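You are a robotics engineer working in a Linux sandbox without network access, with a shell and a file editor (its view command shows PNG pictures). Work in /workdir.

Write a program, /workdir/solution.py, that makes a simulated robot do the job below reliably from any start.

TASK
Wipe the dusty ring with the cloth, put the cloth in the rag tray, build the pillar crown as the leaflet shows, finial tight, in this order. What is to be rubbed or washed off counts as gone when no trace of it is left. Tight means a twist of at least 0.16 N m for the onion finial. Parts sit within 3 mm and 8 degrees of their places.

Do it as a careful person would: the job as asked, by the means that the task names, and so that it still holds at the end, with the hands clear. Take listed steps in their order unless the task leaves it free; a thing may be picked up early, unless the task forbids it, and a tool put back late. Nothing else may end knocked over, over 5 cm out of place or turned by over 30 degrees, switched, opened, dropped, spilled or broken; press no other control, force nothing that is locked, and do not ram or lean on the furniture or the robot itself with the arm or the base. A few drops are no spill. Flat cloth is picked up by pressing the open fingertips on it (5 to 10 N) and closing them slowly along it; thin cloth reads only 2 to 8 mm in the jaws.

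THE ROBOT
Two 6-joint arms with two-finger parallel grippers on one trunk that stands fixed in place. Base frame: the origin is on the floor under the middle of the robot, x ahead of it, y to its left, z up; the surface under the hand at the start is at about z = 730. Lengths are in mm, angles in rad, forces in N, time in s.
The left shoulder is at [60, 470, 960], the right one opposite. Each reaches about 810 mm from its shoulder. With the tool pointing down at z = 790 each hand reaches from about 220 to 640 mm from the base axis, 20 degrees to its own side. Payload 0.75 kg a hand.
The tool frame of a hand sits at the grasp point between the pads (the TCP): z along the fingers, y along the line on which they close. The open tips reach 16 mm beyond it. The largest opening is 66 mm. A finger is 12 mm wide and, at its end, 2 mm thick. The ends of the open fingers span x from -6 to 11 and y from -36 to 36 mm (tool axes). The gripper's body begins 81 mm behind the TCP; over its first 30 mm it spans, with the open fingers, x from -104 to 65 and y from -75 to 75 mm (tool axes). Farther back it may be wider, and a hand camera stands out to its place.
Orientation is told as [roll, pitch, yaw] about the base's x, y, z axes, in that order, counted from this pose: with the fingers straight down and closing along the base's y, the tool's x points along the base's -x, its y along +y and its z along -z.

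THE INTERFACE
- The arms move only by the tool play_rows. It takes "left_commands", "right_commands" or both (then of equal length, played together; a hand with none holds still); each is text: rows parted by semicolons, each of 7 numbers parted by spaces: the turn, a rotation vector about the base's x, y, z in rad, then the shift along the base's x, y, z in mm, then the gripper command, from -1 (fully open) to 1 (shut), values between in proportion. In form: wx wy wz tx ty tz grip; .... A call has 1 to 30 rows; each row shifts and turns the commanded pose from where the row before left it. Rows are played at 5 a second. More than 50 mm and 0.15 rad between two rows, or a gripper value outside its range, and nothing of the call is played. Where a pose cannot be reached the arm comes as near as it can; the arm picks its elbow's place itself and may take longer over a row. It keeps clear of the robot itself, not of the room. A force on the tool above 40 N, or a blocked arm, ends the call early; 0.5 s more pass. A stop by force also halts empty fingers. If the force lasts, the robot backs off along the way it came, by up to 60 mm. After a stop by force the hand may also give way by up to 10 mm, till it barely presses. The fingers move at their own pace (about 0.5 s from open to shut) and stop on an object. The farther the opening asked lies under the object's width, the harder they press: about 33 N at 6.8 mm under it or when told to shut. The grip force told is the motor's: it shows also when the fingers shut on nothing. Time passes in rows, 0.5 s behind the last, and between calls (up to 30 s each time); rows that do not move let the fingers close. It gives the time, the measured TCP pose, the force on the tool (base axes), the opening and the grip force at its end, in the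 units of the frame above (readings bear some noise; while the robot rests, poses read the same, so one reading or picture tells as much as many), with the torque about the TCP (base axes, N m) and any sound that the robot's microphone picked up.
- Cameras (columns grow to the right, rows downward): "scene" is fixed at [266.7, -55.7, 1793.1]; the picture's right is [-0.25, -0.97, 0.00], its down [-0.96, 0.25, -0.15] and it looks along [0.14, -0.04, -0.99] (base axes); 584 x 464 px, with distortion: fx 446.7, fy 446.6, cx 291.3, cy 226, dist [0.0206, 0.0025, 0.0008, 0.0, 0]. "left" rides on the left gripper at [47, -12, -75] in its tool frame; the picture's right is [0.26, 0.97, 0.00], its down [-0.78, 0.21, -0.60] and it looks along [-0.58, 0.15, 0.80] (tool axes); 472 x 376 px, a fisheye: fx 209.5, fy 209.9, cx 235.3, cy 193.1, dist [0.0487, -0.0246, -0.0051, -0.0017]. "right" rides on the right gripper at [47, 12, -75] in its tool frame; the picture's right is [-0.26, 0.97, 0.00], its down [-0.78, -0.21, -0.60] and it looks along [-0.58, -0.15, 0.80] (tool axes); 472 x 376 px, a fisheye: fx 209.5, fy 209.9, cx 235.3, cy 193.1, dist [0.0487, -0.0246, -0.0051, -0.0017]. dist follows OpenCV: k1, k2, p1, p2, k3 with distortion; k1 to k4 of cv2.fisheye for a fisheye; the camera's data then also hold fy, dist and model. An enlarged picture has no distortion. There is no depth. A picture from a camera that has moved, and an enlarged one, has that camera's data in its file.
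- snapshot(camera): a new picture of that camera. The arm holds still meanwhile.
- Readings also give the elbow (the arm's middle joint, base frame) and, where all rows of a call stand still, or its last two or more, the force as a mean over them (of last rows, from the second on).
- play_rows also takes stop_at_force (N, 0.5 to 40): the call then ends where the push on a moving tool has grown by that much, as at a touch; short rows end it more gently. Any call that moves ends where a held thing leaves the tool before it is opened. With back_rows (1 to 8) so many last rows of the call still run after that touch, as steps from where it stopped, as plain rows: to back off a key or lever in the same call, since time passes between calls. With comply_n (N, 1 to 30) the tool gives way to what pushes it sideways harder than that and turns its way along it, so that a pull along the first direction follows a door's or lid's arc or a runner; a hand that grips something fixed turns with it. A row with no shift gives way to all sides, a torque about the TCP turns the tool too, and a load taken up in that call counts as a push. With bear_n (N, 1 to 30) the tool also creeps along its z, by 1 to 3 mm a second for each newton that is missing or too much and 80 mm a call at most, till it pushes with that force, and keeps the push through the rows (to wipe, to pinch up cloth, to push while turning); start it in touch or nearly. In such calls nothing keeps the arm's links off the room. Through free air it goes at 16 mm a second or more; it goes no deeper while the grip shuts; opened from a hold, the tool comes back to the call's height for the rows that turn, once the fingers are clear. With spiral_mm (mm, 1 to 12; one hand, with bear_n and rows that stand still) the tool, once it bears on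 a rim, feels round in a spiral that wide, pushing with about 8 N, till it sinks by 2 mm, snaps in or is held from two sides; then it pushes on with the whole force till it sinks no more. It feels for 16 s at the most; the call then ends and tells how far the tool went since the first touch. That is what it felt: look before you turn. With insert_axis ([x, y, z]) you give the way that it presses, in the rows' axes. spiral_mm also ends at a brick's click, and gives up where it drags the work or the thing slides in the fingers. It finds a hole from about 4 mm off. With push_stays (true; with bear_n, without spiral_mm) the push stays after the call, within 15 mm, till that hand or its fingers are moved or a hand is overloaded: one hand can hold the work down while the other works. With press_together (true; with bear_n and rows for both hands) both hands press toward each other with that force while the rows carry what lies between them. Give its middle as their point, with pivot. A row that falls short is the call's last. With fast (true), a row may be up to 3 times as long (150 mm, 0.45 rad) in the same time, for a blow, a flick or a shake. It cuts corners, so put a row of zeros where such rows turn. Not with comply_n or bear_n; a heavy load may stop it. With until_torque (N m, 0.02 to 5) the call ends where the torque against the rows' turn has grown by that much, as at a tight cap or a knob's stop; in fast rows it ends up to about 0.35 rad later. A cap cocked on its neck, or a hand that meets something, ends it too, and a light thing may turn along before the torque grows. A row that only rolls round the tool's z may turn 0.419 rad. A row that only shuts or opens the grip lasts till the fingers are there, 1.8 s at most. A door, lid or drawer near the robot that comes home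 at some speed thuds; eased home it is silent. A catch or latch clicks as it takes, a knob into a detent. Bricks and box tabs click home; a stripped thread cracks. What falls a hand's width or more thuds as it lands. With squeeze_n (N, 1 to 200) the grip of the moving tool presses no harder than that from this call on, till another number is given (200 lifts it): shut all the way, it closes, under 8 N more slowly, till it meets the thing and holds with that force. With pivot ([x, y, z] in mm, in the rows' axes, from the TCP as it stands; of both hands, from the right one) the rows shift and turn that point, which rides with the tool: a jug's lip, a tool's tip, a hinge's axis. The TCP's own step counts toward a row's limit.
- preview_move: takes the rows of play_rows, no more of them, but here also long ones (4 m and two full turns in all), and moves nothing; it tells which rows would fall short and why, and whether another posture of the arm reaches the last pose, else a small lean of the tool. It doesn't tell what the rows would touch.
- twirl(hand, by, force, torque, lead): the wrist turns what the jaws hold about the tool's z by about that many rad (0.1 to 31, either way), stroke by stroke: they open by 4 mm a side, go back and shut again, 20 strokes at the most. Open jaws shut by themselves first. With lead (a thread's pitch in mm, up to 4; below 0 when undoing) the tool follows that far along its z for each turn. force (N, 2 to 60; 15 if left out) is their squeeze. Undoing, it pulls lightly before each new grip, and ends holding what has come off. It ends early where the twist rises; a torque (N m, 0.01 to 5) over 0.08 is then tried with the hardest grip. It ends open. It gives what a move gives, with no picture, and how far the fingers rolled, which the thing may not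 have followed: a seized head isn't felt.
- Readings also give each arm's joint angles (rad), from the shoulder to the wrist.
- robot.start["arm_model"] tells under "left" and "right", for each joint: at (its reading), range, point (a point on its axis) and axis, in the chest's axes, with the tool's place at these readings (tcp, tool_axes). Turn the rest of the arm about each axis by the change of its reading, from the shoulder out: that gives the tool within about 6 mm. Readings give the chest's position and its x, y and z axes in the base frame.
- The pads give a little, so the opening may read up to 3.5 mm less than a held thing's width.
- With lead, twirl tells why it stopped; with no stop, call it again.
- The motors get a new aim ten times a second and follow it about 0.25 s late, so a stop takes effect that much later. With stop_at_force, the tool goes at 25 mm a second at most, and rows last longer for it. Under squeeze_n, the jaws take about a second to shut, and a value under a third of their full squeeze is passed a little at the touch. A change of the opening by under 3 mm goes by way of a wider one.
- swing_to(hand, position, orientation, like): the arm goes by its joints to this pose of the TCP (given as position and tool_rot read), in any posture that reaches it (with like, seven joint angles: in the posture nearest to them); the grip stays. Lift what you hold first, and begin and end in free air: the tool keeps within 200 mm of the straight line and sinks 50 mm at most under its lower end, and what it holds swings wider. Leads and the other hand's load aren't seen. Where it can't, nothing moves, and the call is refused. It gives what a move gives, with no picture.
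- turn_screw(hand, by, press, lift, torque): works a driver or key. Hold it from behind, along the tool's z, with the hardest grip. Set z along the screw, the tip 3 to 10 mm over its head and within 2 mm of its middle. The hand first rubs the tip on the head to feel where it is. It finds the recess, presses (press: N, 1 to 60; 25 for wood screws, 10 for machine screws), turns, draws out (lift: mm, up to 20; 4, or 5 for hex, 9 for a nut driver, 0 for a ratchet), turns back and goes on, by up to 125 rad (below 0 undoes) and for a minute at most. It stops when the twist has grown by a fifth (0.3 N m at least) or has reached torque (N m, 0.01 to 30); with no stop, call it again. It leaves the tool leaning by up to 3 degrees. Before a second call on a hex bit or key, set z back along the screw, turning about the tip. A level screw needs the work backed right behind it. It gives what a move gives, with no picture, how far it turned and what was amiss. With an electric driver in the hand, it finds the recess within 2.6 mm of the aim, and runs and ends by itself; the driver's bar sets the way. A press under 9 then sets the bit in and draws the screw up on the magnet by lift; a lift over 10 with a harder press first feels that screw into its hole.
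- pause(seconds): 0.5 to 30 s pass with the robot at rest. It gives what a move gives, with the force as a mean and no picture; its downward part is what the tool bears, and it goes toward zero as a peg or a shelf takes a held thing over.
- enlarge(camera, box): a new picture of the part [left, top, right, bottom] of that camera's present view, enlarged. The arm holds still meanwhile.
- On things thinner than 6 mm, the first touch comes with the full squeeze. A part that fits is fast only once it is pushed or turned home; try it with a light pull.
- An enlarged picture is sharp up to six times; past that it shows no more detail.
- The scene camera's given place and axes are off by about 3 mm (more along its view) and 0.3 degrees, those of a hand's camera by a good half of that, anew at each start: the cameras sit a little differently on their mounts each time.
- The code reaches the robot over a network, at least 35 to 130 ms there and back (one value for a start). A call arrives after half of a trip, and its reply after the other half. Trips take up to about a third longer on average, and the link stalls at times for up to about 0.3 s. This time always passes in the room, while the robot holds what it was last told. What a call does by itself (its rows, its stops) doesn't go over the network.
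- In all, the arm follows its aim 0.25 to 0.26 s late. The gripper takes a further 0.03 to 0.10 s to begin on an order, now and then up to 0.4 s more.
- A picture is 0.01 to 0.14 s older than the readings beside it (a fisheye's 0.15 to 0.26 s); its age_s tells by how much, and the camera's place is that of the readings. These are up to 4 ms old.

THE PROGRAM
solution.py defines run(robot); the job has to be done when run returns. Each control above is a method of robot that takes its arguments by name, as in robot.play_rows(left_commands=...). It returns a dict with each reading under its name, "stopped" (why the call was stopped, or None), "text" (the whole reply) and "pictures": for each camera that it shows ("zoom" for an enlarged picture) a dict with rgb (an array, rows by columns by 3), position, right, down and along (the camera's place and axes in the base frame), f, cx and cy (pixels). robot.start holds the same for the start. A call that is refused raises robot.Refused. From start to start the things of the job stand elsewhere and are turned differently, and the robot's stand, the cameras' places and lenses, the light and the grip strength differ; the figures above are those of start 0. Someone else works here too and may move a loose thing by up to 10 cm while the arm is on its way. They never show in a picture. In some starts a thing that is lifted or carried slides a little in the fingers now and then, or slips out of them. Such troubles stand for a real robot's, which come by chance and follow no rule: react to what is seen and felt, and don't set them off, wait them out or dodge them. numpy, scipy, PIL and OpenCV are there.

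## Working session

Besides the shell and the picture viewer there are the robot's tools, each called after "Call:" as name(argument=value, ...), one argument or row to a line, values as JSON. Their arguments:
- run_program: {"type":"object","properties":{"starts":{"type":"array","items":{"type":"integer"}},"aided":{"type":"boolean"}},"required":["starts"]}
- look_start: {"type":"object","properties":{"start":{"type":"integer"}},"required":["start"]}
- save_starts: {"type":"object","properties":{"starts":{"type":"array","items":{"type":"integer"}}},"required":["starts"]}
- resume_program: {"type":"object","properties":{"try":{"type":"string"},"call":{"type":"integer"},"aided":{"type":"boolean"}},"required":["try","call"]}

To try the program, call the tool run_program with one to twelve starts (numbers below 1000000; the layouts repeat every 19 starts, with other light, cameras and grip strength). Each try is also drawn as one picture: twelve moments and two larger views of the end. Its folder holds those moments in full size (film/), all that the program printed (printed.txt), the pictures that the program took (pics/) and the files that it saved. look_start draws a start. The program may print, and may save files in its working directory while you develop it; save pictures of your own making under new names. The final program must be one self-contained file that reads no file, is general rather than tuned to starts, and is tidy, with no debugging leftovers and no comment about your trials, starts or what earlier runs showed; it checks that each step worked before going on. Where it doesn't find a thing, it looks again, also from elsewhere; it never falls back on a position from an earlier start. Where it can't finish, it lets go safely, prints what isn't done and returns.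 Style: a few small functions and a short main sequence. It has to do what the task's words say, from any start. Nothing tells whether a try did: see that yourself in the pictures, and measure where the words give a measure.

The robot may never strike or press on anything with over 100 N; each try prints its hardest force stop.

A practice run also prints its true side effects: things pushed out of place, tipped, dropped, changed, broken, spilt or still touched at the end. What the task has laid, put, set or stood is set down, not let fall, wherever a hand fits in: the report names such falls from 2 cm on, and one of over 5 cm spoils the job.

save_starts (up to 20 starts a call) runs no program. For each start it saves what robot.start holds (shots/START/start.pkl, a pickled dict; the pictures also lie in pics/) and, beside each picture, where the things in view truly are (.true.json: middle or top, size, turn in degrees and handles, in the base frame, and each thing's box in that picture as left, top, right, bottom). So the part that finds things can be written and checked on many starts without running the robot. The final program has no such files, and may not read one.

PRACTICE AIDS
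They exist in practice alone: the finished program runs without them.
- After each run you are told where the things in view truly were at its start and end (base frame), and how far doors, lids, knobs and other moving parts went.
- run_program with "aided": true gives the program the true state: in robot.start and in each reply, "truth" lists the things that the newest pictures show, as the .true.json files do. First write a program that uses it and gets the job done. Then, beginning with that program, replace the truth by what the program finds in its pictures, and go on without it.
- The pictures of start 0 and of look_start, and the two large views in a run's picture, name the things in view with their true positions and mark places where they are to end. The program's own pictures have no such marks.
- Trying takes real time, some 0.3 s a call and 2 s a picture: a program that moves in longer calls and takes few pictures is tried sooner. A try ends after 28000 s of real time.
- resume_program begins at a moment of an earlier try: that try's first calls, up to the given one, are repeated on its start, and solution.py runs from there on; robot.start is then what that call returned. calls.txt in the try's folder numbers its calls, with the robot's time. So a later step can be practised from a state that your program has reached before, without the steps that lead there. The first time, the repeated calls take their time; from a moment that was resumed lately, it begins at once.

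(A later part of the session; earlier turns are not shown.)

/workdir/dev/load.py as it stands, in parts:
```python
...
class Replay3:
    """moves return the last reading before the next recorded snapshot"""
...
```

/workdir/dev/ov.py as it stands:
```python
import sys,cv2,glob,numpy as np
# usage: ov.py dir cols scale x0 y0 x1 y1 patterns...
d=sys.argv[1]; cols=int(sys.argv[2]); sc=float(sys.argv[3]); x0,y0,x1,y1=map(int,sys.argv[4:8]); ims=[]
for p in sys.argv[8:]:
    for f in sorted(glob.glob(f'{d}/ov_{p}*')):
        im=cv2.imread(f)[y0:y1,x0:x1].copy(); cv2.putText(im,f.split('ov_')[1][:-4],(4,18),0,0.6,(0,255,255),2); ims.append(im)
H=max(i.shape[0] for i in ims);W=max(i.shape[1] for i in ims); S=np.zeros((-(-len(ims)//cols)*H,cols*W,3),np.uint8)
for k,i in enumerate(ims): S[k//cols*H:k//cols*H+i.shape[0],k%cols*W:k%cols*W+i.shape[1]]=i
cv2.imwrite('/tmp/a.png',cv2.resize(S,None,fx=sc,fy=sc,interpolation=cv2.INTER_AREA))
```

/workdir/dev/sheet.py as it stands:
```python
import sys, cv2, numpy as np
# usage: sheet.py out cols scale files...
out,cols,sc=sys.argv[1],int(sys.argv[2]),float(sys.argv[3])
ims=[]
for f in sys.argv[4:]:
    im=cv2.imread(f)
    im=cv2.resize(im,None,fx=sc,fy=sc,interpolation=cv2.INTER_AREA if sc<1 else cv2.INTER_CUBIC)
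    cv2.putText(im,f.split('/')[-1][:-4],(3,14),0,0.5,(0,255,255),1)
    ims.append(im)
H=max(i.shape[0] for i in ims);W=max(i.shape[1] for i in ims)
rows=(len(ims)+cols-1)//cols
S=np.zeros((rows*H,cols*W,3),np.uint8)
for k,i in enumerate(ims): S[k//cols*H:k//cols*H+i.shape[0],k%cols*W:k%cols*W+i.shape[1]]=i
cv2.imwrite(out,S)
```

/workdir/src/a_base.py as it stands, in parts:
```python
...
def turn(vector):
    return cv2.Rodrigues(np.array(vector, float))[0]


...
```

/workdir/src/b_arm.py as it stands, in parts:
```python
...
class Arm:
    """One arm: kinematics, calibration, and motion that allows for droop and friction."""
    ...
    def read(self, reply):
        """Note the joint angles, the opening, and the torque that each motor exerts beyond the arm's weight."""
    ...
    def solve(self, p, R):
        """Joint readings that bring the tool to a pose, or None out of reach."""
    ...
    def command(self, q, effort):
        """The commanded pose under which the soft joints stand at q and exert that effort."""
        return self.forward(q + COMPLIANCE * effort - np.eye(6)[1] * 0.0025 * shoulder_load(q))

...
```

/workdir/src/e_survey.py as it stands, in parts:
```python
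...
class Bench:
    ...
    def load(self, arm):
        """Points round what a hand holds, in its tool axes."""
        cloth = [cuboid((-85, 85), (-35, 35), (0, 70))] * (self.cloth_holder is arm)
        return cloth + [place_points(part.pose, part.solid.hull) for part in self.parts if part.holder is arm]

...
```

View /tmp/a.png

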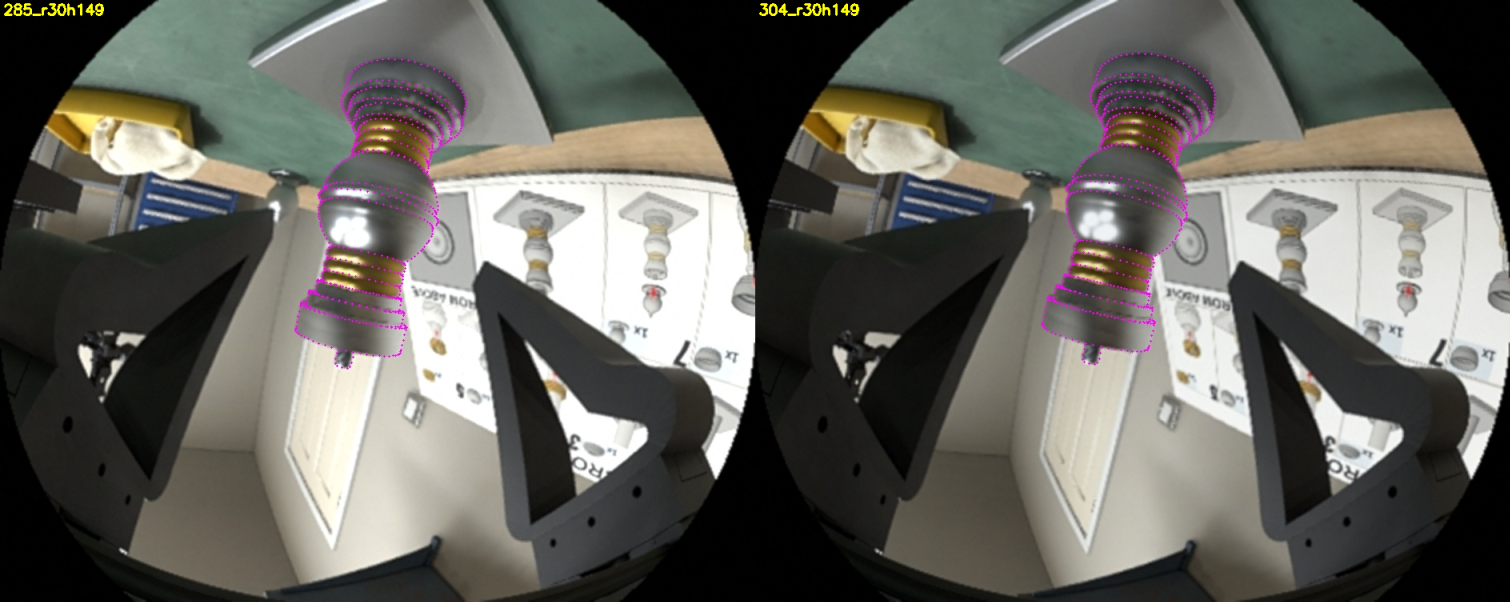

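```bash
cd /workdir; awk '$1>=99 && $1<=111' runs/040_start23/log.txt | cut -c1-190; awk '$1>=359 && $1<=385' runs/040_start23/log.txt | cut -c1-190; python3 dev/ov.py runs/040_start23 3 0.55 0 0 2000 2000 103 104 373 374 384
```

```text
  99   229   tray [330.  -82.5   0. ] Block(centre=array([327.5, -85. ,   0. ]), size=(160, 160), yaw=np.float64(0.0), radius=0, top=767.0) Block(centre=array([361.8, -76.6,   0. ]), size=(1
  99   229 fit dusty ring
  99   229   slide_plate 665
  99   229   flip dusty ring
  99   229   thread dusty ring
 102   246     fit r30h24 q0.32 [496.4  77.1 904.2] moved [ 0.6 -0.4 -0.5] lean [0. 0.] vs true [-1.6 -3.9  0.2] tilt 2
 103   246      zoom q0.30 [496.4  77.2 904.6] moved [0.1 0.1 0.5] lean [-1.3  0.6] vs true [-1.8 -3.7  0.6] tilt 2
 103   246     fit r12h149 q0.23 [500.2  77.  740. ] moved [ 1.7 -2.  -2. ] lean [-0.  0.] vs true [-2.8 -2.9 -1.5] tilt 0
 104   246      zoom q0.32 [500.7  77.  739.6] moved [ 0.5 -0.  -0.3] lean [ 0.1 -0.1] vs true [-2.2 -3.  -1.9] tilt 0
 105   251     move l [499.4  75.6 891.7] err [ 1.8 -0.7 -1.7] calls 1 E [ 0.1  1.6 -2.4 -0.1  0.3 -0. ] w 58.6
 106   253     move l [499.3  75.6 884.7] err [ 0.2  0.6 -1.7] calls 1 E [-0.   1.9  2.2 -0.1 -0.5 -0. ] w 58.6
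 107   255     move l [499.3  75.6 877.7] err [-0.1  0.1 -1.2] calls 1 E [ 0.1  2.6  1.5 -0.  -0.3  0. ] w 58.6
 108   257     press 5 {} went [ -0.6  -0.4 -26.8] E [ 0.   2.7  2.  -0.1 -0.5 -0. ] w 58.6 []
 109   260     move l [498.7  75.4 780. ] err [ 1.5 -0.8  8.8] calls 1 E [-0.4  7.1  2.5 -0.2 -0.5 -0.1] w 58.6
 110   262     press 7 {} went [-0.  -0.   0.1] E [-0.3  6.6  2.  -0.1 -0.1 -0. ] w 58.6 []
 110   262     seat 16.88566499026001
 110   262     TROUBLE the dusty ring sticks on the pillar
 110   262   TROUBLE the dusty ring sticks on the pillar
 110   262 take_stock
 359   828         move r [305.3  73.  876. ] err [-0.1  0.6  3.4] calls 1 E [-0.3 -4.2 -2.6 -0.1  0.4 -0.1] w 65.5
 359   828     pick finial cost 0.0 left tilt 0 az -60
 362   843       fit r26h67 q0.44 [307.5  74.4 741.7] moved [ 3.4 -1.8 -0.3] lean [-0.1  0.3] vs true [-1.5 -5.5  0.2] tilt 0
 363   845       move l [307.5  74.5 853.7] err [-1.1  0.5 -1.2] calls 1 E [ 0.1  2.5 -1.9  0.  -0.4 -0. ] w 66.1
 364   845       fit r26h67 q0.44 [307.4  74.6 742.3] moved [-0.1  0.2  0.6] lean [-0.3  0.6] vs true [-1.8 -5.1  0.8] tilt 0
 365   845        zoom q0.44 [307.7  75.2 742.4] moved [0.3 0.6 0.1] lean [-0.5  0.3] vs true [-1.6 -4.6  0.9] tilt 0
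 366   849       move l [307.4  75.4 777.4] err [ 0.5 -3.1  1.9] calls 1 E [-0.2  2.6  2.2 -0.1 -0.4 -0.1] w 66.1
 368   852       move l [308.1  72.4 808.8] err [1.5 1.2 1.2] calls 1 E [-0.1 -4.8 -2.9 -0.1  0.4 -0.1] w 39.1
 369   852       fit r26h67 q0.37 [309.3  75.8 775.2] moved [ 0.9 -0.3  2.1] lean [-0.8  1.5] vs true [-2.1 -5.3  2.7] tilt 0
 370   852        zoom q0.50 [309.8  75.9 775.2] moved [ 0.4  0.1 -0.1] lean [-1.1  1.4] vs true [-1.9 -5.3  2.7] tilt 0
 372   856     fit r26h67 q0.37 [417.5  62.9 902.1] moved [-0.2  0.4 -0.7] lean [ 0.9 -1.2] vs true [-1.  -4.8  0.6] tilt 2
 373   856      zoom q0.47 [417.7  63.3 902.3] moved [0.2 0.4 0.2] lean [ 0.7 -2.1] vs true [-0.9 -5.   0.8] tilt 2
 373   856     fit r30h149 q0.52 [430.6 113.4 742. ] moved [ 1.3  0.7 -0. ] lean [0. 0.] vs true [-1.4 -4.6  0.5] tilt 0
 374   856      zoom q0.53 [428.6 113.6 743.9] moved [-1.9  0.2  2. ] lean [ 0.6 -0.2] vs true [-2.6 -4.6  2.4] tilt 0
 375   862     move l [429.  110.6 946.3] err [ 2.4  2.5 -2. ] calls 1 E [-0.2 -4.2  1.6  0.1 -0.5 -0. ] w 39.1
 376   863     move l [429.  110.6 939.3] err [0.2 0.5 1. ] calls 1 E [ 0.2 -3.7  1.6  0.1 -0.4 -0. ] w 39.1
 377   865     move l [428.9 110.6 932.3] err [-1.6 -2.   0.4] calls 1 E [ 0.3  2.   1.3 -0.1 -0.2  0. ] w 39.1
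 378   867     press 5 {} went [-0.3 -2.9 -6.5] E [-0.2  3.9  2.9  0.1  0.1  0. ] w 39.1 []
 378   867     height 146.81040009350556
 380   872     height 147.40771014539678
 380   872   tighten
 381   873     TEXT heard: thud
 384   884     fit r26h67 q0.02 [438.5 107.5 879.3] moved [ 7.9 -5.8 -3.7] lean [-0. -0.] vs true [-94.5 126.5 150.8] tilt 102
 384   884     TROUBLE the finial is not where it was
 384   884   TROUBLE the finial is not where it was
 384   884 take_stock
```

View /tmp/a.png

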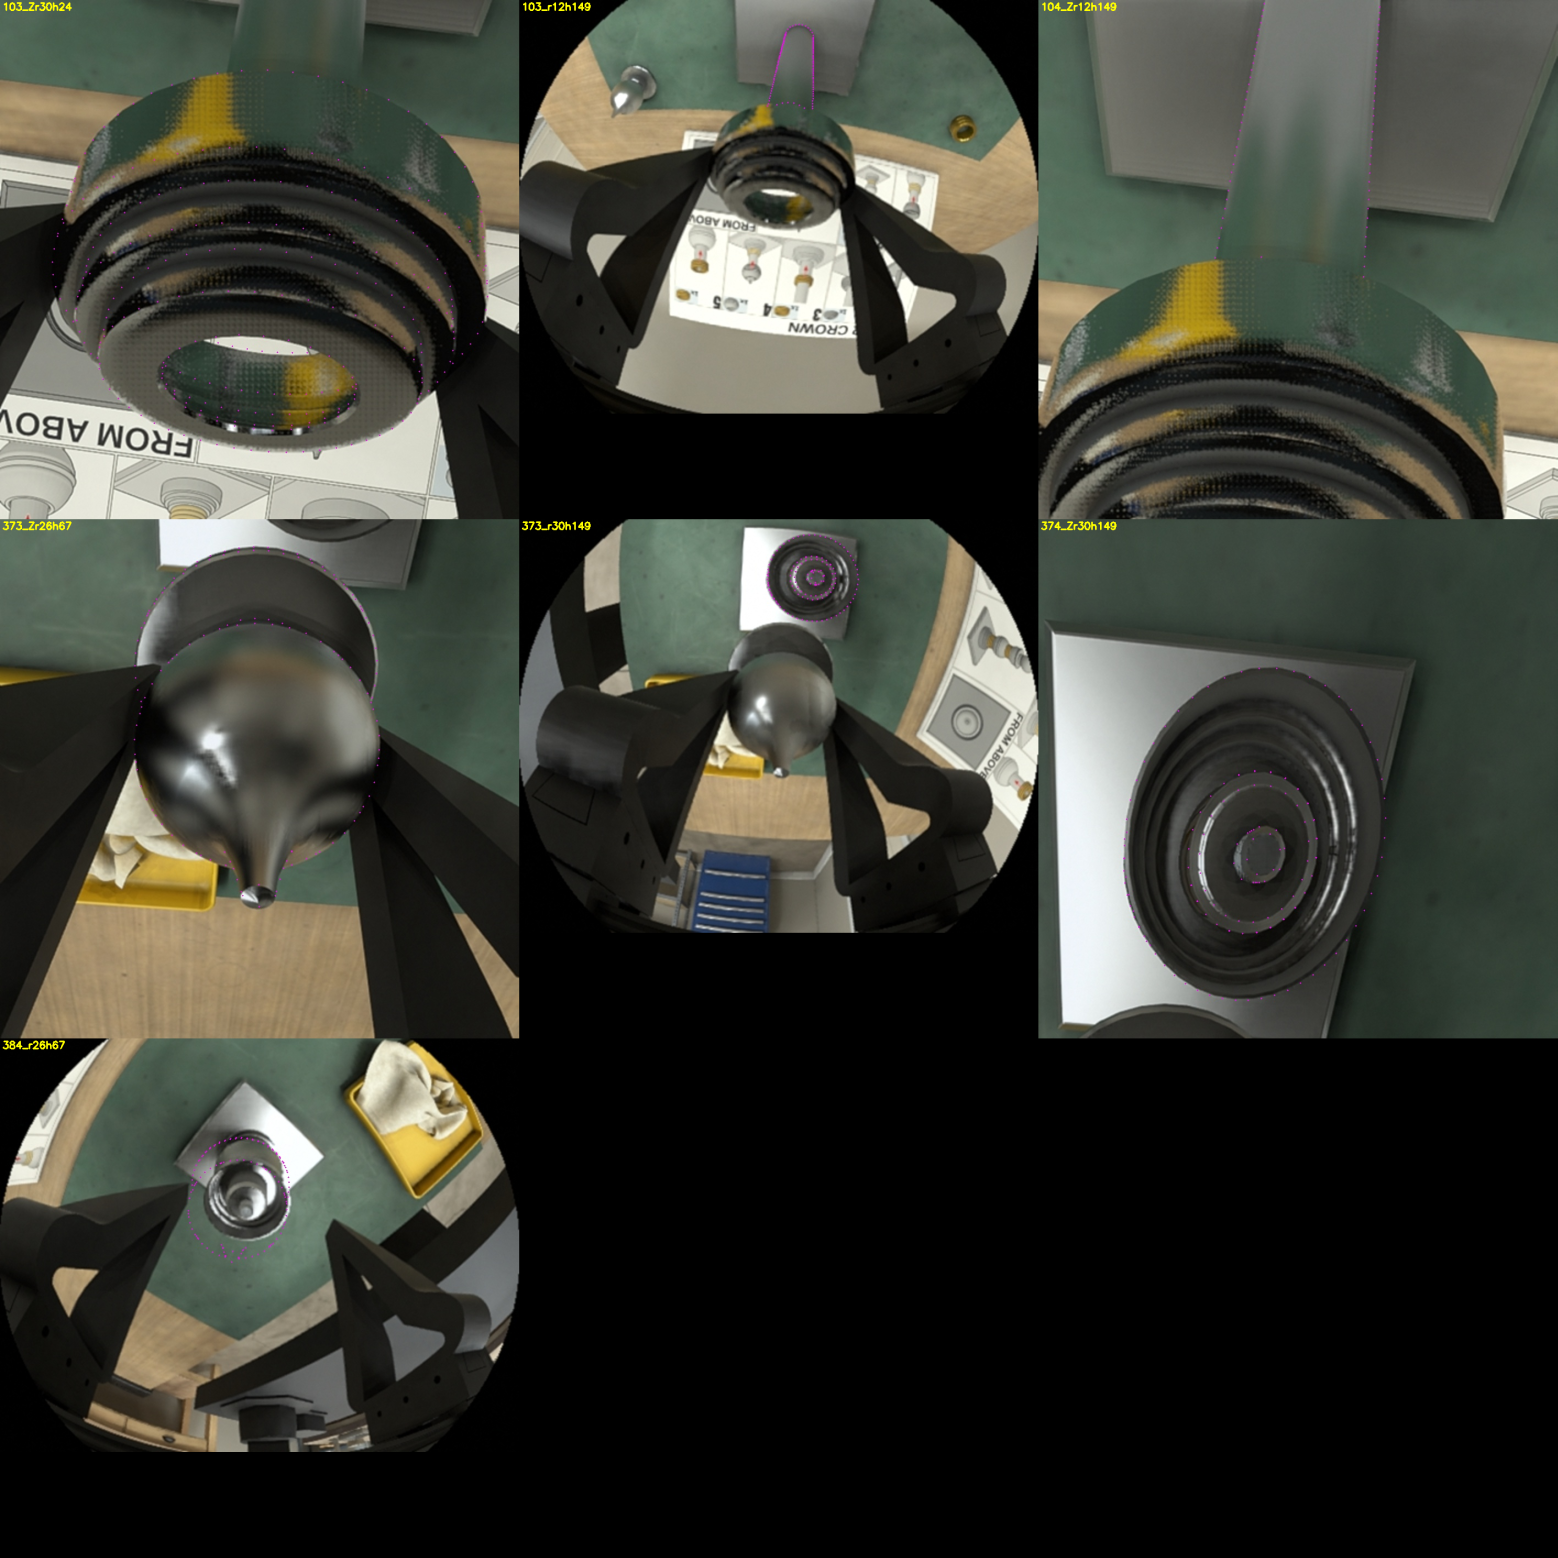

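```bash
cd /workdir; cat > dev/tr.py <<'E'
import pickle,sys,numpy as np
# tr.py run first last side name...
s,l=pickle.load(open('/workdir/runs/%s/rec.pkl'%sys.argv[1],'rb')); a,b=int(sys.argv[2]),int(sys.argv[3]); h=sys.argv[4]
for i in range(a-1,b):
    n,k,o=l[i]
    if n!='play_rows': continue
    print(i+1,o[h+'_position'],np.round(np.degrees(o[h+'_tool_rot'])).astype(int),'F',o[h+'_wrist_force'],'w',o[h+'_width'],{x:y for x,y in k.items() if 'comm' not in x and 'axis' not in x} or '',[(t['name'][:6],[int(v) for v in t['centre']],t.get('tilt')) for t in o.get('truth',[]) if any(w in t['name'] for w in sys.argv[5:]) and 'centre' in t])
E
python3 dev/tr.py 040_start23 100 113 left dusty plate; python3 dev/tr.py 040_start23 371 383 left finial plate;  python3 dev/tr.py 040_start22 428 440 left finial plate; awk '$1>=426 && $1<=437' runs/040_start22/log.txt | cut -c1-190
```

```text
100 [268.1, 647.0, 1028.9] [ 0 -1 40] F [4.1, 3.6, -0.7] w 58.6  [('dusty ', [263, 645, 1022], 26), ('pillar', [503, 80, 816], 0)]
101 [495.5, 80.9, 924.1] [ -3 -27  -6] F [3.7, -4.0, 5.9] w 58.6  [('dusty ', [498, 80, 917], 2), ('pillar', [503, 80, 816], 0)]
105 [502.6, 79.7, 889.3] [ -3 -26  -6] F [-12.4, 14.8, -0.1] w 58.6  [('dusty ', [504, 79, 882], 0), ('pillar', [503, 80, 816], 0)]
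106 [501.0, 81.1, 882.3] [ -3 -26  -6] F [3.9, -4.7, 5.3] w 58.6  [('dusty ', [503, 81, 875], 0), ('pillar', [503, 80, 816], 0)]
107 [500.8, 80.6, 875.8] [ -3 -26  -6] F [-2.2, 3.1, 3.9] w 58.6  [('dusty ', [503, 80, 868], 0), ('pillar', [503, 80, 816], 0)]
108 [500.5, 80.4, 849.1] [ -3 -26  -6] F [0.3, -0.9, 4.8] w 58.6 {'bear_n': 5} [('dusty ', [502, 80, 841], 0), ('pillar', [503, 80, 816], 0)]
109 [502.7, 80.0, 788.3] [ -3 -26  -5] F [-5.7, 4.2, 14.6] w 58.6  [('dusty ', [504, 79, 781], 1), ('pillar', [503, 80, 816], 0)]
110 [502.7, 80.0, 788.4] [ -3 -26  -5] F [-5.6, 5.4, 12.0] w 58.6 {'bear_n': 7} [('dusty ', [504, 79, 781], 1), ('pillar', [503, 80, 816], 0)]
111 [502.7, 80.0, 788.4] [ -3 -26  -5] F [-5.7, 5.0, 12.1] w 58.6 {'squeeze_n': 200} [('dusty ', [504, 79, 781], 1), ('pillar', [503, 80, 816], 0)]
112 [502.8, 80.0, 788.4] [ -3 -26  -5] F [-5.7, 4.0, 12.3] w 58.6 {'squeeze_n': 200} [('dusty ', [504, 79, 781], 1), ('pillar', [503, 80, 816], 0)]
113 [502.8, 79.9, 788.4] [ -3 -26  -5] F [-5.8, 4.7, 11.6] w 58.6  [('dusty ', [504, 79, 781], 1), ('pillar', [503, 80, 816], 0)]
371 [416.2, 61.7, 938.0] [ -1  -2 -97] F [-16.9, 18.2, -5.2] w 39.2  [('pillar', [432, 118, 816], 0), ('onion ', [419, 67, 935], 2)]
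375 [431.4, 115.0, 944.6] [ -1  -4 -97] F [19.9, -18.6, 1.7] w 39.1  [('pillar', [432, 118, 816], 0), ('onion ', [434, 121, 941], 1)]
376 [429.2, 113.0, 940.6] [ -1  -4 -98] F [15.9, -14.8, 0.4] w 39.1  [('pillar', [432, 118, 816], 0), ('onion ', [432, 119, 937], 0)]
377 [427.4, 110.5, 933.1] [ -1  -5 -98] F [-0.5, 1.1, 3.4] w 39.1  [('pillar', [432, 118, 816], 0), ('onion ', [430, 116, 930], 0)]
378 [427.2, 107.6, 926.6] [  0  -5 -98] F [-0.7, 0.5, 7.0] w 39.1 {'bear_n': 5} [('pillar', [432, 118, 816], 0), ('onion ', [430, 113, 923], 5)]
379 [427.7, 108.0, 926.9] [  0  -5 -98] F [1.9, -2.1, -2.5] w 39.1  [('pillar', [432, 118, 816], 0), ('onion ', [430, 113, 924], 5)]
380 [428.0, 105.7, 927.1] [  6   2 155] F [-2.7, 2.2, 3.1] w 39.2 {'bear_n': 3, 'until_torque': 0.1} [('pillar', [432, 118, 816], 0), ('onion ', [433, 106, 924], 2)]
381 [428.4, 106.2, 927.0] [  6   2 155] F [0.6, 0.3, 3.7] w 65.8  [('pillar', [432, 118, 816], 0), ('onion ', [533, 3, 762], 101)]
382 [428.0, 107.2, 926.9] [-5  3 17] F [-16.8, 16.1, -3.1] w 65.8  [('pillar', [432, 118, 816], 0), ('onion ', [533, -19, 762], 102)]
383 [429.8, 107.0, 926.8] [  4   4 122] F [1.5, -1.6, 3.2] w 65.8  [('pillar', [432, 118, 816], 0), ('onion ', [533, -19, 762], 102)]
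428 [431.5, 46.1, 931.2] [ -3   1 -78] F [-20.6, 22.4, -5.4] w 36.1  [('pillar', [427, 89, 816], 0), ('onion ', [432, 43, 935], 3)]
432 [425.8, 91.5, 935.8] [  0   2 -77] F [19.4, -21.2, 0.4] w 36.1  [('pillar', [427, 89, 816], 0), ('onion ', [426, 88, 940], 2)]
433 [425.5, 92.7, 931.0] [  0   2 -77] F [18.6, -20.6, 0.3] w 36.1  [('pillar', [427, 89, 816], 0), ('onion ', [426, 90, 935], 2)]
434 [425.6, 93.8, 922.5] [  1   2 -77] F [1.4, -0.3, 4.7] w 36.1  [('pillar', [427, 89, 816], 0), ('onion ', [426, 91, 927], 2)]
435 [426.2, 92.1, 915.3] [  1   1 -77] F [-0.8, 1.6, 4.7] w 36.3 {'bear_n': 5} [('pillar', [427, 89, 816], 0), ('onion ', [427, 89, 920], 0)]
436 [426.3, 92.1, 915.5] [  1   1 -77] F [-3.4, 4.7, -5.2] w 36.3  [('pillar', [427, 89, 816], 0), ('onion ', [427, 89, 920], 0)]
437 [428.6, 90.3, 913.3] [ -1   1 151] F [-16.8, 17.5, -1.0] w 36.3 {'bear_n': 3, 'until_torque': 0.1} [('pillar', [429, 87, 816], 0), ('onion ', [429, 87, 919], 0)]
438 [428.7, 90.3, 912.0] [ -1   0 151] F [-11.9, 11.1, 0.1] w 65.8  [('pillar', [429, 87, 816], 0), ('onion ', [429, 87, 919], 0)]
439 [428.2, 88.8, 910.5] [ 1  0 12] F [-7.4, 9.0, -0.7] w 65.8  [('pillar', [429, 87, 816], 0), ('onion ', [429, 87, 919], 0)]
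440 [428.4, 90.0, 903.3] [  0  -1 116] F [9.9, -10.1, 1.9] w 65.8  [('pillar', [429, 87, 816], 0), ('onion ', [429, 87, 919], 0)]
 426   931       fit r26h67 q0.37 [309.7  40.8 774.9] moved [-0.2  1.8  2.2] lean [-0.2 -0.8] vs true [ 1.6 10.3  1.4] tilt 1
 427   931        zoom q0.46 [310.4  39.7 775. ] moved [ 0.8 -1.1  0.2] lean [-1.2  0.9] vs true [ 1.7 10.2  1.5] tilt 1
 429   935     fit r26h67 q0.41 [432.6  51.4 902.7] moved [-0.9 -1.3  1.2] lean [1.7 2.3] vs true [1.6 9.8 1.1] tilt 3
 430   935      zoom q0.44 [432.3  51.7 902.4] moved [-0.3  0.3 -0.3] lean [2.7 1.3] vs true [1.9 9.4 0.9] tilt 3
 430   935     fit r30h149 q0.47 [427.8  99.2 741.3] moved [ 0.3 -0.8 -0.7] lean [ 0. -0.] vs true [ 0.8 10.2 -0.2] tilt 0
 431   935      zoom q0.52 [427.6  99.4 742.1] moved [-0.2  0.2  0.9] lean [ 0.1 -0.1] vs true [ 0.7 10.3  0.6] tilt 0
 432   941     move l [426.7  99.1 940.8] err [ 0.4 -1.  -1.6] calls 1 E [-0.1 -4.5  1.  -0.1 -0.4  0. ] w 36.1
 433   943     move l [426.7  99.1 933.8] err [0.1 0.3 0.6] calls 1 E [-0.3 -4.5  1.1 -0.1 -0.4  0. ] w 36.1
 434   944     move l [426.6  99.1 926.8] err [ 0.2  1.3 -0.9] calls 1 E [ 0.1  2.2  1.6 -0.  -0.4  0. ] w 36.1
 435   947     press 5 {} went [ 0.5 -1.7 -7.2] E [-0.   3.6  2.7 -0.   0.4  0. ] w 36.3 []
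 435   947     height 144.94513266170134
 437   954     height 142.9763452480239
 437   954   tighten
```

```bash
cd /workdir; cat > dev/jt.py <<'E'
exec(open('/workdir/dev/load.py').read())
# jt.py run first last side : commanded vs actual joint changes (mrad) and efforts
R=Replay3('runs/'+sys.argv[1]); a,b=int(sys.argv[2]),int(sys.argv[3]); h=sys.argv[4]; arm=Arm(R,h)
np.set_printoptions(precision=2,suppress=True,linewidth=200)
for i in range(b):
    n,k,o=R.log[i]
    if n!='play_rows': continue
    q0,e0=arm.q,arm.effort; arm.read(o)
    if i<a-1 or h+'_commands' not in k: continue
    rows=np.array([r.split() for r in k[h+'_commands'].split(';')],float); p,M=arm.command(q0,e0); c0=arm.solve(p,M)
    for r in rows: p,M=p+r[3:6],turn(r[:3])@M
    dc=arm.solve(p,M)-c0
    print(i+1,len(rows),'cmd',np.round(dc*1000,1),'act',np.round((arm.q-q0)*1000,1),'E',arm.effort,k.get('bear_n',''))
E
python3 dev/jt.py 040_start23 371 379 left; echo; python3 dev/jt.py 040_start22 428 436 left; echo; python3 dev/jt.py 040_start22 255 266 left
```

```text
371 12 cmd [-159.7  171.9 -694.5   -6.4  596.8 -858.8] act [-153.5  141.2 -712.3    0.   609.  -847. ] E [-0.04  1.49 -2.12 -0.06  0.32 -0.05] 
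375 17 cmd [ -94.1 -188.3  248.4   22.7 -118.4 -102.8] act [ -97.5 -147.4  237.7   16.  -112.  -104. ] E [-0.23 -4.22  1.61  0.11 -0.45 -0.04] 
376 5 cmd [  7.4   0.2  16.7   5.2 -18.9   0.2] act [  3.9  -0.9  15.2   5.  -17.   -2. ] E [ 0.18 -3.74  1.58  0.09 -0.38 -0.02] 
377 5 cmd [  1.5  46.2  18.    0.5 -23.3   4.2] act [  3.4   1.8  22.6   7.  -30.    2. ] E [ 0.3   1.99  1.3  -0.06 -0.18  0.04] 
378 9 cmd [0. 0. 0. 0. 0. 0.] act [  4.6   4.7  14.1   0.  -28.    0. ] E [-0.2   3.88  2.93  0.15  0.1   0.03] 5
379 3 cmd [  1.  -31.   -9.4  -1.3  -1.1  -1.5] act [-1.2 -0.4 -0.2  0.   0.   0. ] E [-0.33 -1.41 -0.46 -0.08 -0.14 -0.04] 

428 13 cmd [-207.1  244.7 -823.5    5.2  653.7 -575.1] act [-204.   190.7 -797.9    7.   637.  -576. ] E [-0.16  1.68 -0.84 -0.04  0.39 -0.04] 
432 15 cmd [ -31.3 -282.5  434.2  -52.1 -205.7  -17.9] act [ -31.  -233.7  415.7  -49.  -191.   -23. ] E [-0.09 -4.55  1.   -0.09 -0.41  0.03] 
433 5 cmd [  0.4  -7.7  31.   -2.8 -26.9   6. ] act [ -1.2  -7.   28.5   0.  -26.    2. ] E [-0.33 -4.46  1.1  -0.07 -0.4   0.04] 
434 5 cmd [  4.7  50.8  19.3  -3.1 -21.7   4.7] act [  0.3   0.9  26.9  -5.  -28.    5. ] E [ 0.15  2.17  1.62 -0.01 -0.4   0.03] 
435 9 cmd [0. 0. 0. 0. 0. 0.] act [  1.4   4.8  15.6   0.  -28.    0. ] E [-0.02  3.55  2.66 -0.02  0.44  0.04] 5
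436 3 cmd [  0.1 -29.1  -8.6   0.2  -4.8  -1.8] act [-0.1 -0.2 -0.2  0.   0.   0. ] E [ 0.06 -1.68 -1.73 -0.09 -0.21  0.01] 

258 5 cmd [ -3.5  12.4   3.2 -14.4 -21.6  14.9] act [ -1.2  11.7   5.7 -10.  -23.   14. ] E [-0.31  2.53  1.3  -0.06 -0.39 -0.04] 
259 5 cmd [  0.1   7.8   9.  -15.  -14.6  15.2] act [ -0.2   5.3  12.7 -18.  -17.   15. ] E [-0.28  2.59  1.79 -0.08 -0.42 -0.06] 
260 5 cmd [  0.4  10.3   4.3  -7.8 -12.6  15.6] act [ -0.1  10.    7.2 -10.  -14.   14. ] E [-0.32  2.65  1.58 -0.09 -0.43 -0.07] 
261 9 cmd [0. 0. 0. 0. 0. 0.] act [  0.6   6.9  13.9 -23.  -30.   23. ] E [-0.4   3.96  2.23 -0.04 -0.33  0.02] 5
262 9 cmd [0. 0. 0. 0. 0. 0.] act [  0.8  27.8  30.4 -40.  -45.   52. ] E [-0.57  4.19  2.39  0.11  0.51  0.03] 6
263 2 cmd [0. 0. 0. 0. 0. 0.] act [-0.3  0.  -0.6  2.   1.   0. ] E [ 0.54 -0.75 -1.83  0.16  0.52  0.05] 
264 9 cmd [0. 0. 0. 0. 0. 0.] act [  0.1  27.8  16.9 -54.  -49.   65. ] E [-0.42  3.44  1.33 -0.01 -0.38 -0.03] 11
265 8 cmd [ -0.   52.7  15.8 -78.7 -55.   93.4] act [ -1.9  53.5  21.6 -79.  -66.   96. ] E [-0.05  2.97  1.57 -0.07 -0.41 -0.08] 
266 9 cmd [0. 0. 0. 0. 0. 0.] act [  1.9  18.    3.1 -50.  -19.   54. ] E [-0.54  4.82  1.97 -0.02 -0.46 -0.06] 7
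```

```bash
cd /workdir; grep -h -B1 "TROUBLE.*not where" runs/03[3-9]_*/log.txt runs/04*/log.txt | grep "fit r" | awk '{print $4,$5}' | tr '\n' ';'; echo; grep -h " fit r" runs/03[5-9]_*/log.txt runs/04*/log.txt | awk '{q=substr($5,2)+0; if(q<0.29) print $4,q}' | sort | tr '\n' ';'; echo; awk '$1>=51 && $1<=101' runs/040_start22/log.txt | cut -c1-170 | head -20; for s in 19 22 23; do awk '/pick_cloth/{f=1} /shines/{f=0} f' runs/040_start$s/log.txt | grep "zoom\|move r" | cut -c1-170; echo; done
```

```text
r30h24 q-0.26;r30h149 q0.19;r26h67 q-0.16;r26h67 q-0.03;r30h149 q0.18;r30h149 q0.16;r30h149 q0.18;r30h149 q0.18;r30h149 q0.18;r30h149 q0.18;r30h24 q-0.17;r24h24 q-0.21;r30h149 q0.19;r26h67 q0.02;r26h67 q0.05;r26h67 q0.03;r26h67 q0.03;r26h67 q0.05;
r12h149 0.23;r24h24 -0.21;r24h24 0.24;r24h24 0.27;r24h24 0.27;r24h24 0.28;r26h67 -0.03;r26h67 -0.16;r26h67 -0.24;r26h67 0.02;r26h67 0.03;r26h67 0.03;r26h67 0.05;r26h67 0.05;r26h67 0.25;r26h67 0.26;r26h67 0.26;r26h67 0.27;r26h67 0.27;r26h67 0.27;r26h67 0.27;r26h67 0.27;r26h67 0.28;r26h67 0.28;r28h44 0.26;r28h44 0.28;r30h149 0.16;r30h149 0.18;r30h149 0.18;r30h149 0.18;r30h149 0.18;r30h149 0.18;r30h149 0.19;r30h149 0.2;r30h149 0.2;r30h149 0.21;r30h149 0.22;r30h24 -0.17;r30h24 0.16;r30h24 0.16;r30h24 0.19;r30h24 0.19;r30h24 0.23;r30h24 0.24;r30h24 0.25;r30h24 0.27;r30h24 0.27;r30h24 0.28;r30h24 0.28;
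  51   140   fit r12h149 q0.49 [514.6  37.6 742.4] moved [-0.1 -0.   0.4] lean [ 0.  -0.1] vs true [2.7 9.5 0.9] tilt 0
  51   140 wipe dusty ring
  51   140   flip dusty ring
  51   140   present dusty ring
  51   140     relay dusty ring 45
  51   140       pick dusty ring cost 1.0 right tilt 20 az 80
  53   148         fit r30h24 q-0.17 [403.7 -57.  741.2] moved [-14.2 -16.3   1.2] lean [-0.2 -0.5] vs true [  8.7 -80.1  -0.8] tilt 0
  53   148         TROUBLE the dusty ring is not where it was
  53   148       TROUBLE the dusty ring is not where it was
  53   148     TROUBLE the dusty ring is not where it was
  53   148   TROUBLE the dusty ring is not where it was
  53   148 take_stock
  57   156   move r [415.8 -40.9 940. ] err [-1.  -0.2  1.8] calls 1 E [-0.1 -4.  -2.5 -0.1  0.3  0. ] w 66.0
  60   167   survey
  79   192 wipe dusty ring
  79   192   flip dusty ring
  79   192   present dusty ring
  79   192     relay dusty ring 45
  79   192       TROUBLE no way to bring the dusty ring to the left hand
  79   192     TROUBLE no way to bring the dusty ring to the left hand
  63   150     move r [ 530.5 -408.5  764. ] err [-1.6 -1.1 -1.3] calls 1 E [-0.   2.5  1.2  0.  -0.4  0. ] w 65.6
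  67   158     move r [ 530.7 -408.   908.3] err [ 3.8 -0.3  4. ] calls 1 E [-0.  -4.  -2.5  0.1  0.4 -0. ] w 2.7
  70   162    zoom q0.24 [387.7 -17.7 937. ] moved [-0.5 -0.4 -0.2] lean [-12.2  44.4] vs true [-3.8  2.6 -5.2] tilt 127
  72   166   move r [394.4 -21.1 939.5] err [-0.1 -0.6  0.7] calls 1 E [ 0.7  2.9 -1.4  0.1 -0.4 -0. ] w 2.6
  74   174   move r [ 417.2 -104.1 1003.1] err [-1.6  1.7  1.9] calls 1 E [-0.4 -3.9 -1.7 -0.1  0.4 -0. ] w 2.9
  77   175    zoom q0.27 [384.3 -19.7 944.7] moved [-0.5 -0.2 -0.2] lean [-6.9 49.9] vs true [-5.2  2.7  1.9] tilt 118
  79   179   move r [390.7 -23.4 946.8] err [ 2.6 -1.  -1.3] calls 1 E [ 0.7  2.2  1.8  0.2 -0.4  0. ] w 2.9
  81   188   move r [ 403.6 -116.5  998. ] err [ 1.9  0.8 -0. ] calls 1 E [-0.6 -3.7  1.3 -0.1  0.4  0. ] w 2.9
  84   189    zoom q0.31 [383.6 -19.8 942.2] moved [-0.3 -0.  -0.2] lean [-0.8 54.9] vs true [-4.6  2.7  1.8] tilt 107
  86   193   move r [389.7 -23.7 943.7] err [-0.5 -1.1 -1.8] calls 1 E [ 0.7  2.1 -1.7  0.2 -0.3  0.1] w 2.9
  88   202   move r [ 391.2 -126.3  974.1] err [-1.1  1.4 -1. ] calls 1 E [-0.6 -3.3  1.3 -0.2  0.5 -0.1] w 2.9
  91   203    zoom q0.19 [380.6 -24.6 938.1] moved [-0.5 -0.5 -0.7] lean [ 1.8 56. ] vs true [-8.  -2.8 -3.4] tilt 100
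  93   207   move r [386.6 -28.5 939.4] err [ 2.3 -0.7  0.1] calls 1 E [ 0.6  2.  -2.   0.1 -0.4  0.1] w 2.9
  95   216   move r [ 383.2 -133.1  961.9] err [-1.1  0.5  1.6] calls 1 E [-0.6 -3.2  1.5 -0.1  0.4 -0.1] w 2.9
  98   217    zoom q0.36 [381.5 -21.  939.2] moved [ 0.1  0.2 -0.2] lean [ 7.9 56.7] vs true [-5.8  0.9  1.4] tilt 90

 139   309     move r [ 536.8 -401.7  764. ] err [-0.5 -0.6 -0.8] calls 1 E [-0.3  2.3  1.7 -0.1 -0.4 -0. ] w 65.9
 143   317     move r [ 537.8 -402.1  911.3] err [ 3.  -1.1  7.2] calls 1 E [-0.1 -3.6 -2.2  0.   0.4  0. ] w 2.8
 146   321    zoom q0.22 [392.2 -17.8 936.9] moved [-0.2  0.1 -0.1] lean [-14.2  42.5] vs true [0.2 9.1 6.4] tilt 128
 148   325   move r [396.2 -21.5 937.7] err [ 0.1 -0.5 -2.2] calls 1 E [ 0.7  2.2 -1.5  0.2 -0.4  0.1] w 2.7
 150   334   move r [ 422.7 -100.9 1004.4] err [-0.3  0.9  3.5] calls 1 E [-0.4 -3.6 -2.1 -0.   0.4  0. ] w 2.7
 153   334    zoom q0.20 [392.3 -14.7 925.7] moved [-0.7 -0.1 -0. ] lean [-17.5  37.9] vs true [-0.4 10.2  1.5] tilt 134
 155   339   move r [396.4 -18.2 926.6] err [-0.4 -1.3 -1.2] calls 1 E [ 0.7  2.3 -1.5 -0.1 -0.4  0. ] w 2.7
 157   348   move r [429.1 -88.9 999.9] err [-1.8  2.9  5.2] calls 1 E [-0.6 -3.8 -2.2 -0.1  0.3  0. ] w 2.7
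 160   349    zoom q0.18 [390.7 -16.8 923.3] moved [-0.6 -0.6 -0.2] lean [-15.7  41.5] vs true [-0.6  8.9  1.7] tilt 129
 162   362   move r [394.7 -20.4 924. ] err [ 1.6 -2.  -1.8] calls 1 E [ 0.6  2.3  1.7  0.1 -0.4  0. ] w 2.7
 164   371   move r [424.  -97.9 991.7] err [-2.   3.   2.6] calls 1 E [-0.3 -3.6 -2.3 -0.1  0.4  0. ] w 2.7
 167   372    zoom q0.23 [391.3 -16.5 922.1] moved [-0.2 -0.2 -0.2] lean [-14.5  44.7] vs true [0.3 8.9 2.2] tilt 124

  63   148     move r [ 481.  -316.3  764. ] err [-1.  -0.5  0.8] calls 1 E [-0.   2.2  1.6  0.1 -0.2  0.1] w 65.4
  67   156     move r [ 482.4 -318.6  912.4] err [2.  2.3 5.2] calls 1 E [-0.  -3.5 -2.4 -0.1  0.4 -0. ] w 2.7
  70   159    zoom q0.21 [389.1 -19.  985.5] moved [-0.6 -0.4 -0.3] lean [-12.1  44.6] vs true [-3.4 -3.6  7.4] tilt 125
  72   163   move r [393.9 -22.7 985.9] err [ 0.6  1.7 -0.8] calls 1 E [ 0.7  2.3 -0.3 -0.  -0.4 -0. ] w 2.7
  74   172   move r [ 416.4 -106.  1049.1] err [ 1.1 -1.7  2.5] calls 1 E [-0.4 -3.4 -1.5 -0.1  0.4 -0. ] w 2.5
  77   173    zoom q0.24 [388.5 -18.7 973.5] moved [-0.2 -0.   0. ] lean [-14.6  43.1] vs true [-3.5 -3.7  1.2] tilt 127
  79   177   move r [393.4 -22.3 973.9] err [ 0.2 -1.1 -1.5] calls 1 E [ 0.5  2.4 -1.6  0.1 -0.4  0.1] w 2.5
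  81   186   move r [ 420.6 -102.7 1039. ] err [ 1.3 -1.4  2.3] calls 1 E [-0.3 -3.9 -2.2 -0.1  0.4  0. ] w 2.5
  84   186    zoom q0.26 [387.8 -19.3 969.8] moved [-0.3  0.1 -0.1] lean [-12.6  47.1] vs true [-3.8 -3.4  1.4] tilt 121
  86   197   move r [392.6 -23.  969.9] err [ 1.2 -0.  -2.4] calls 1 E [ 0.6  2.7  2.1  0.1 -0.4  0. ] w 2.5
  88   206   move r [ 416.1 -110.9 1026.2] err [-0.4  1.5 -2.1] calls 1 E [-0.4 -3.5 -2.3 -0.1  0.4 -0. ] w 2.5
  91   207    zoom q0.27 [386.6 -20.5 966.4] moved [-0.2  0.6 -0.3] lean [-5.6 53. ] vs true [-3.6 -4.4  1. ] tilt 109
```

```bash
cd /workdir; python3 dev/sheet.py /tmp/a.png 5 0.48 runs/040_start19/pics/{071,078,085,092,099}_zoom.png runs/040_start23/pics/{071,078,085,092,092}_zoom.png runs/040_start22/pics/{147,154,161,168,168}_zoom.png
```

```text
[ WARN:0@0.029] global loadsave.cpp:275 findDecoder imread_('runs/040_start19/pics/071_zoom.png'): can't open/read file: check file path/integrity
Traceback (most recent call last):
  File "/workdir/dev/sheet.py", line 7, in <module>
    im=cv2.resize(im,None,fx=sc,fy=sc,interpolation=cv2.INTER_AREA if sc<1 else cv2.INTER_CUBIC)
cv2.error: OpenCV(4.12.0) /io/opencv/modules/imgproc/src/resize.cpp:4208: error: (-215:Assertion failed) !ssize.empty() in function 'resize'
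```

View /tmp/a.png

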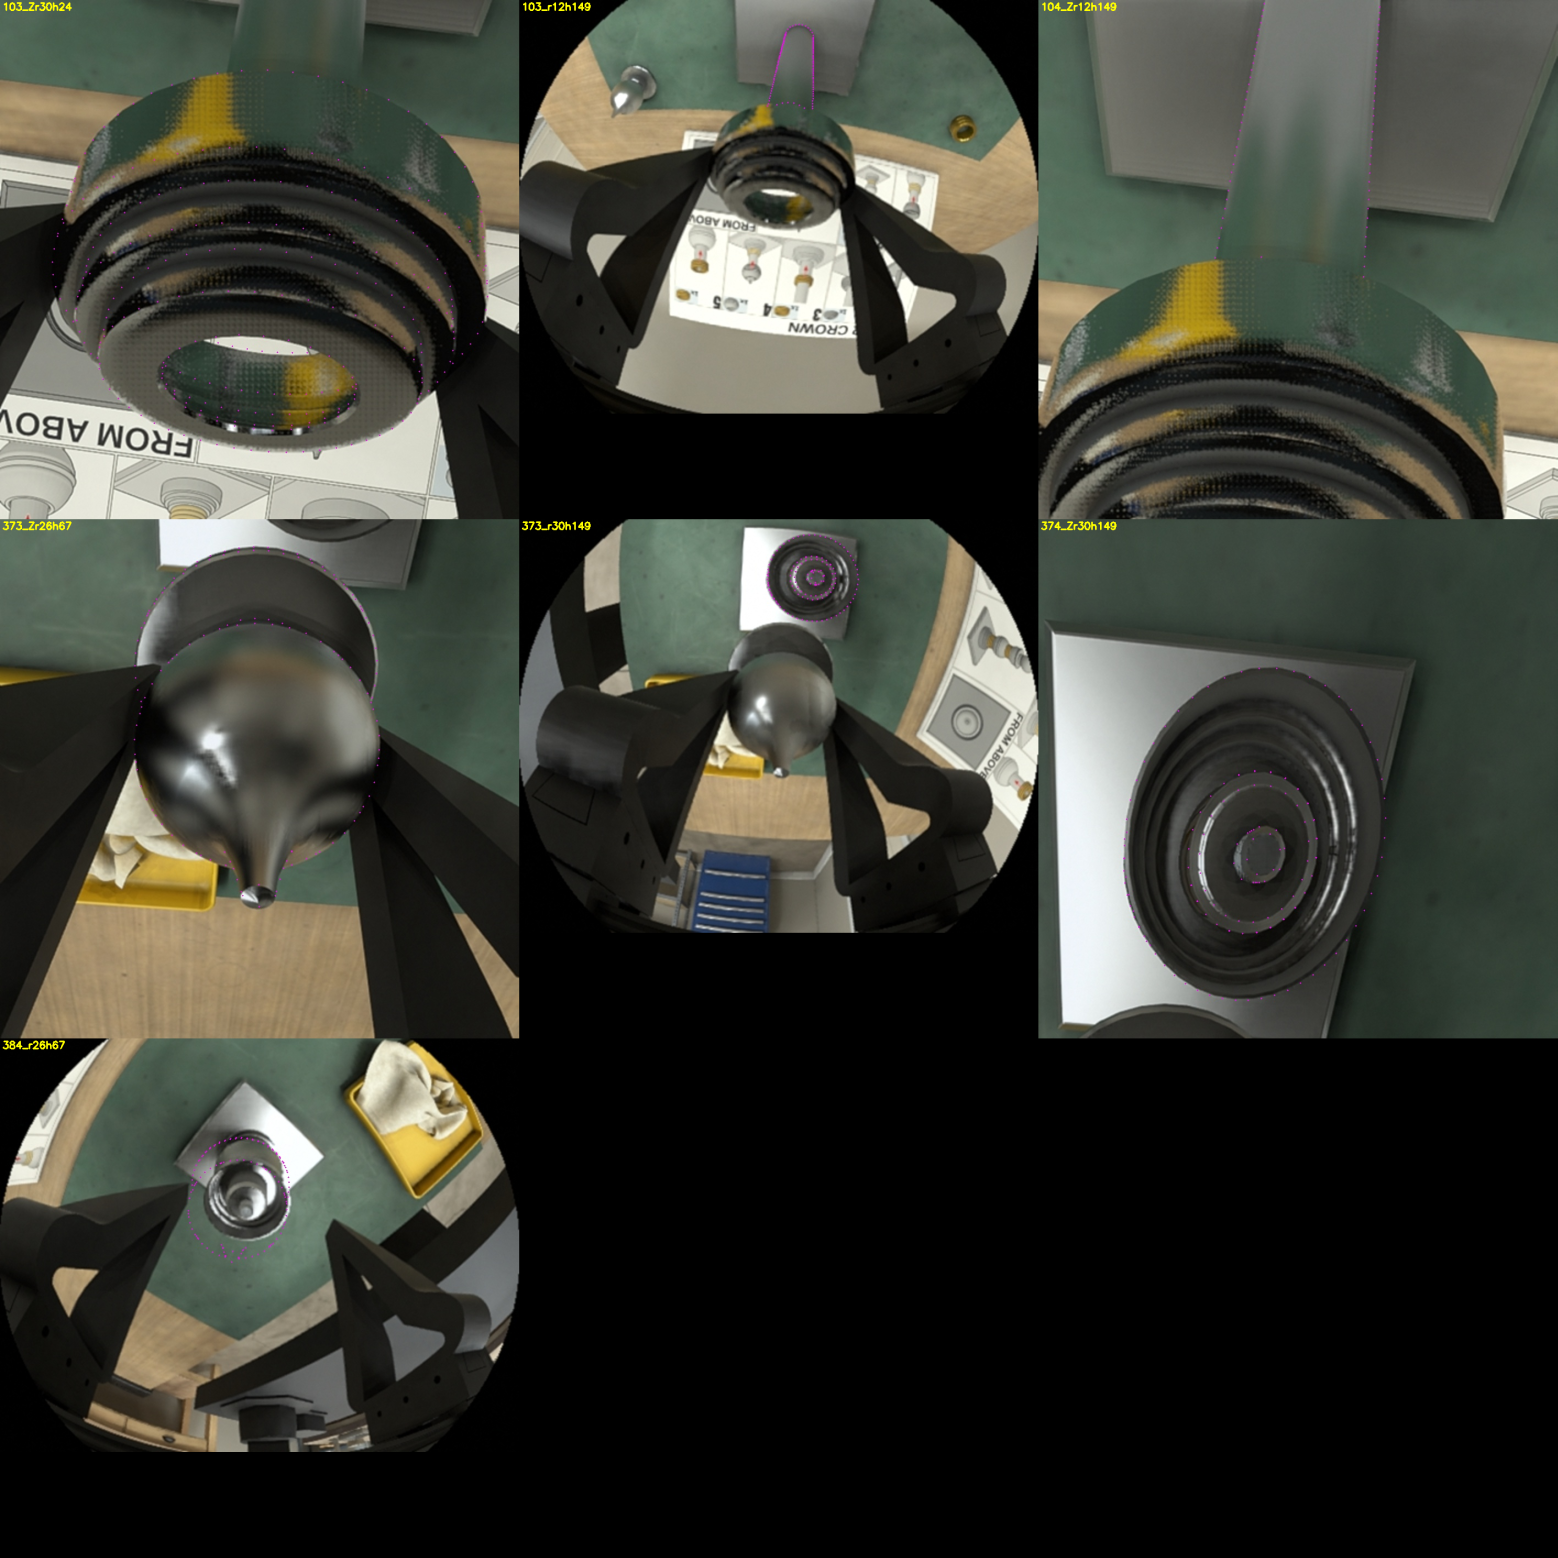

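```bash
cd /workdir; ls runs/040_start19/pics | head -50 | tr '\n' ' '; cat > dev/pics.py <<'E'
import pickle,sys,cv2,numpy as np
# pics.py cols scale run:call,call,... [run:...]
ims=[]
for a in sys.argv[3:]:
    r,cs=a.split(':'); s,l=pickle.load(open('/workdir/runs/%s/rec.pkl'%r,'rb'))
    for c in cs.split(','):
        o=l[int(c)-1][2]; im=np.ascontiguousarray(np.asarray(list(o['pictures'].values())[0]['rgb'])[...,::-1]); sc=float(sys.argv[2])
        im=cv2.resize(im,None,fx=sc,fy=sc,interpolation=cv2.INTER_AREA); cv2.putText(im,r.split('start')[1]+':'+c,(3,14),0,.5,(0,255,255),1); ims.append(im)
cols=int(sys.argv[1]); H=max(i.shape[0] for i in ims);W=max(i.shape[1] for i in ims); S=np.zeros((-(-len(ims)//cols)*H,cols*W,3),np.uint8)
for k,i in enumerate(ims): S[k//cols*H:k//cols*H+i.shape[0],k%cols*W:k%cols*W+i.shape[1]]=i
cv2.imwrite('/tmp/a.png',S); print(S.shape)
E
python3 dev/pics.py 5 0.64 040_start19:71,78,85,92,99 040_start23:71,78,85,92,92 040_start22:147,154,161,168,168
```

```text
000_left.json 000_left.png 000_right.json 000_right.png 000_scene.json 000_scene.png 004_left.json 004_left.png 007_left.json 007_left.png 009_left.json 009_left.png 012_left.json 012_left.png 014_left.json 014_left.png 017_left.json 017_left.png 021_right.json 021_right.png 024_right.json 024_right.png 026_right.json 026_right.png 029_right.json 029_right.png 031_right.json 031_right.png 034_right.json 034_right.png 039_left.json 039_left.png 040_right.json 040_right.png 041_zoom.json 041_zoom.png 043_zoom.json 043_zoom.png 044_zoom.json 044_zoom.png 045_zoom.json 045_zoom.png 047_zoom.json 047_zoom.png 048_zoom.json 048_zoom.png 049_zoom.json 049_zoom.png 050_zoom.json 050_zoom.png (906, 1510, 3)
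```

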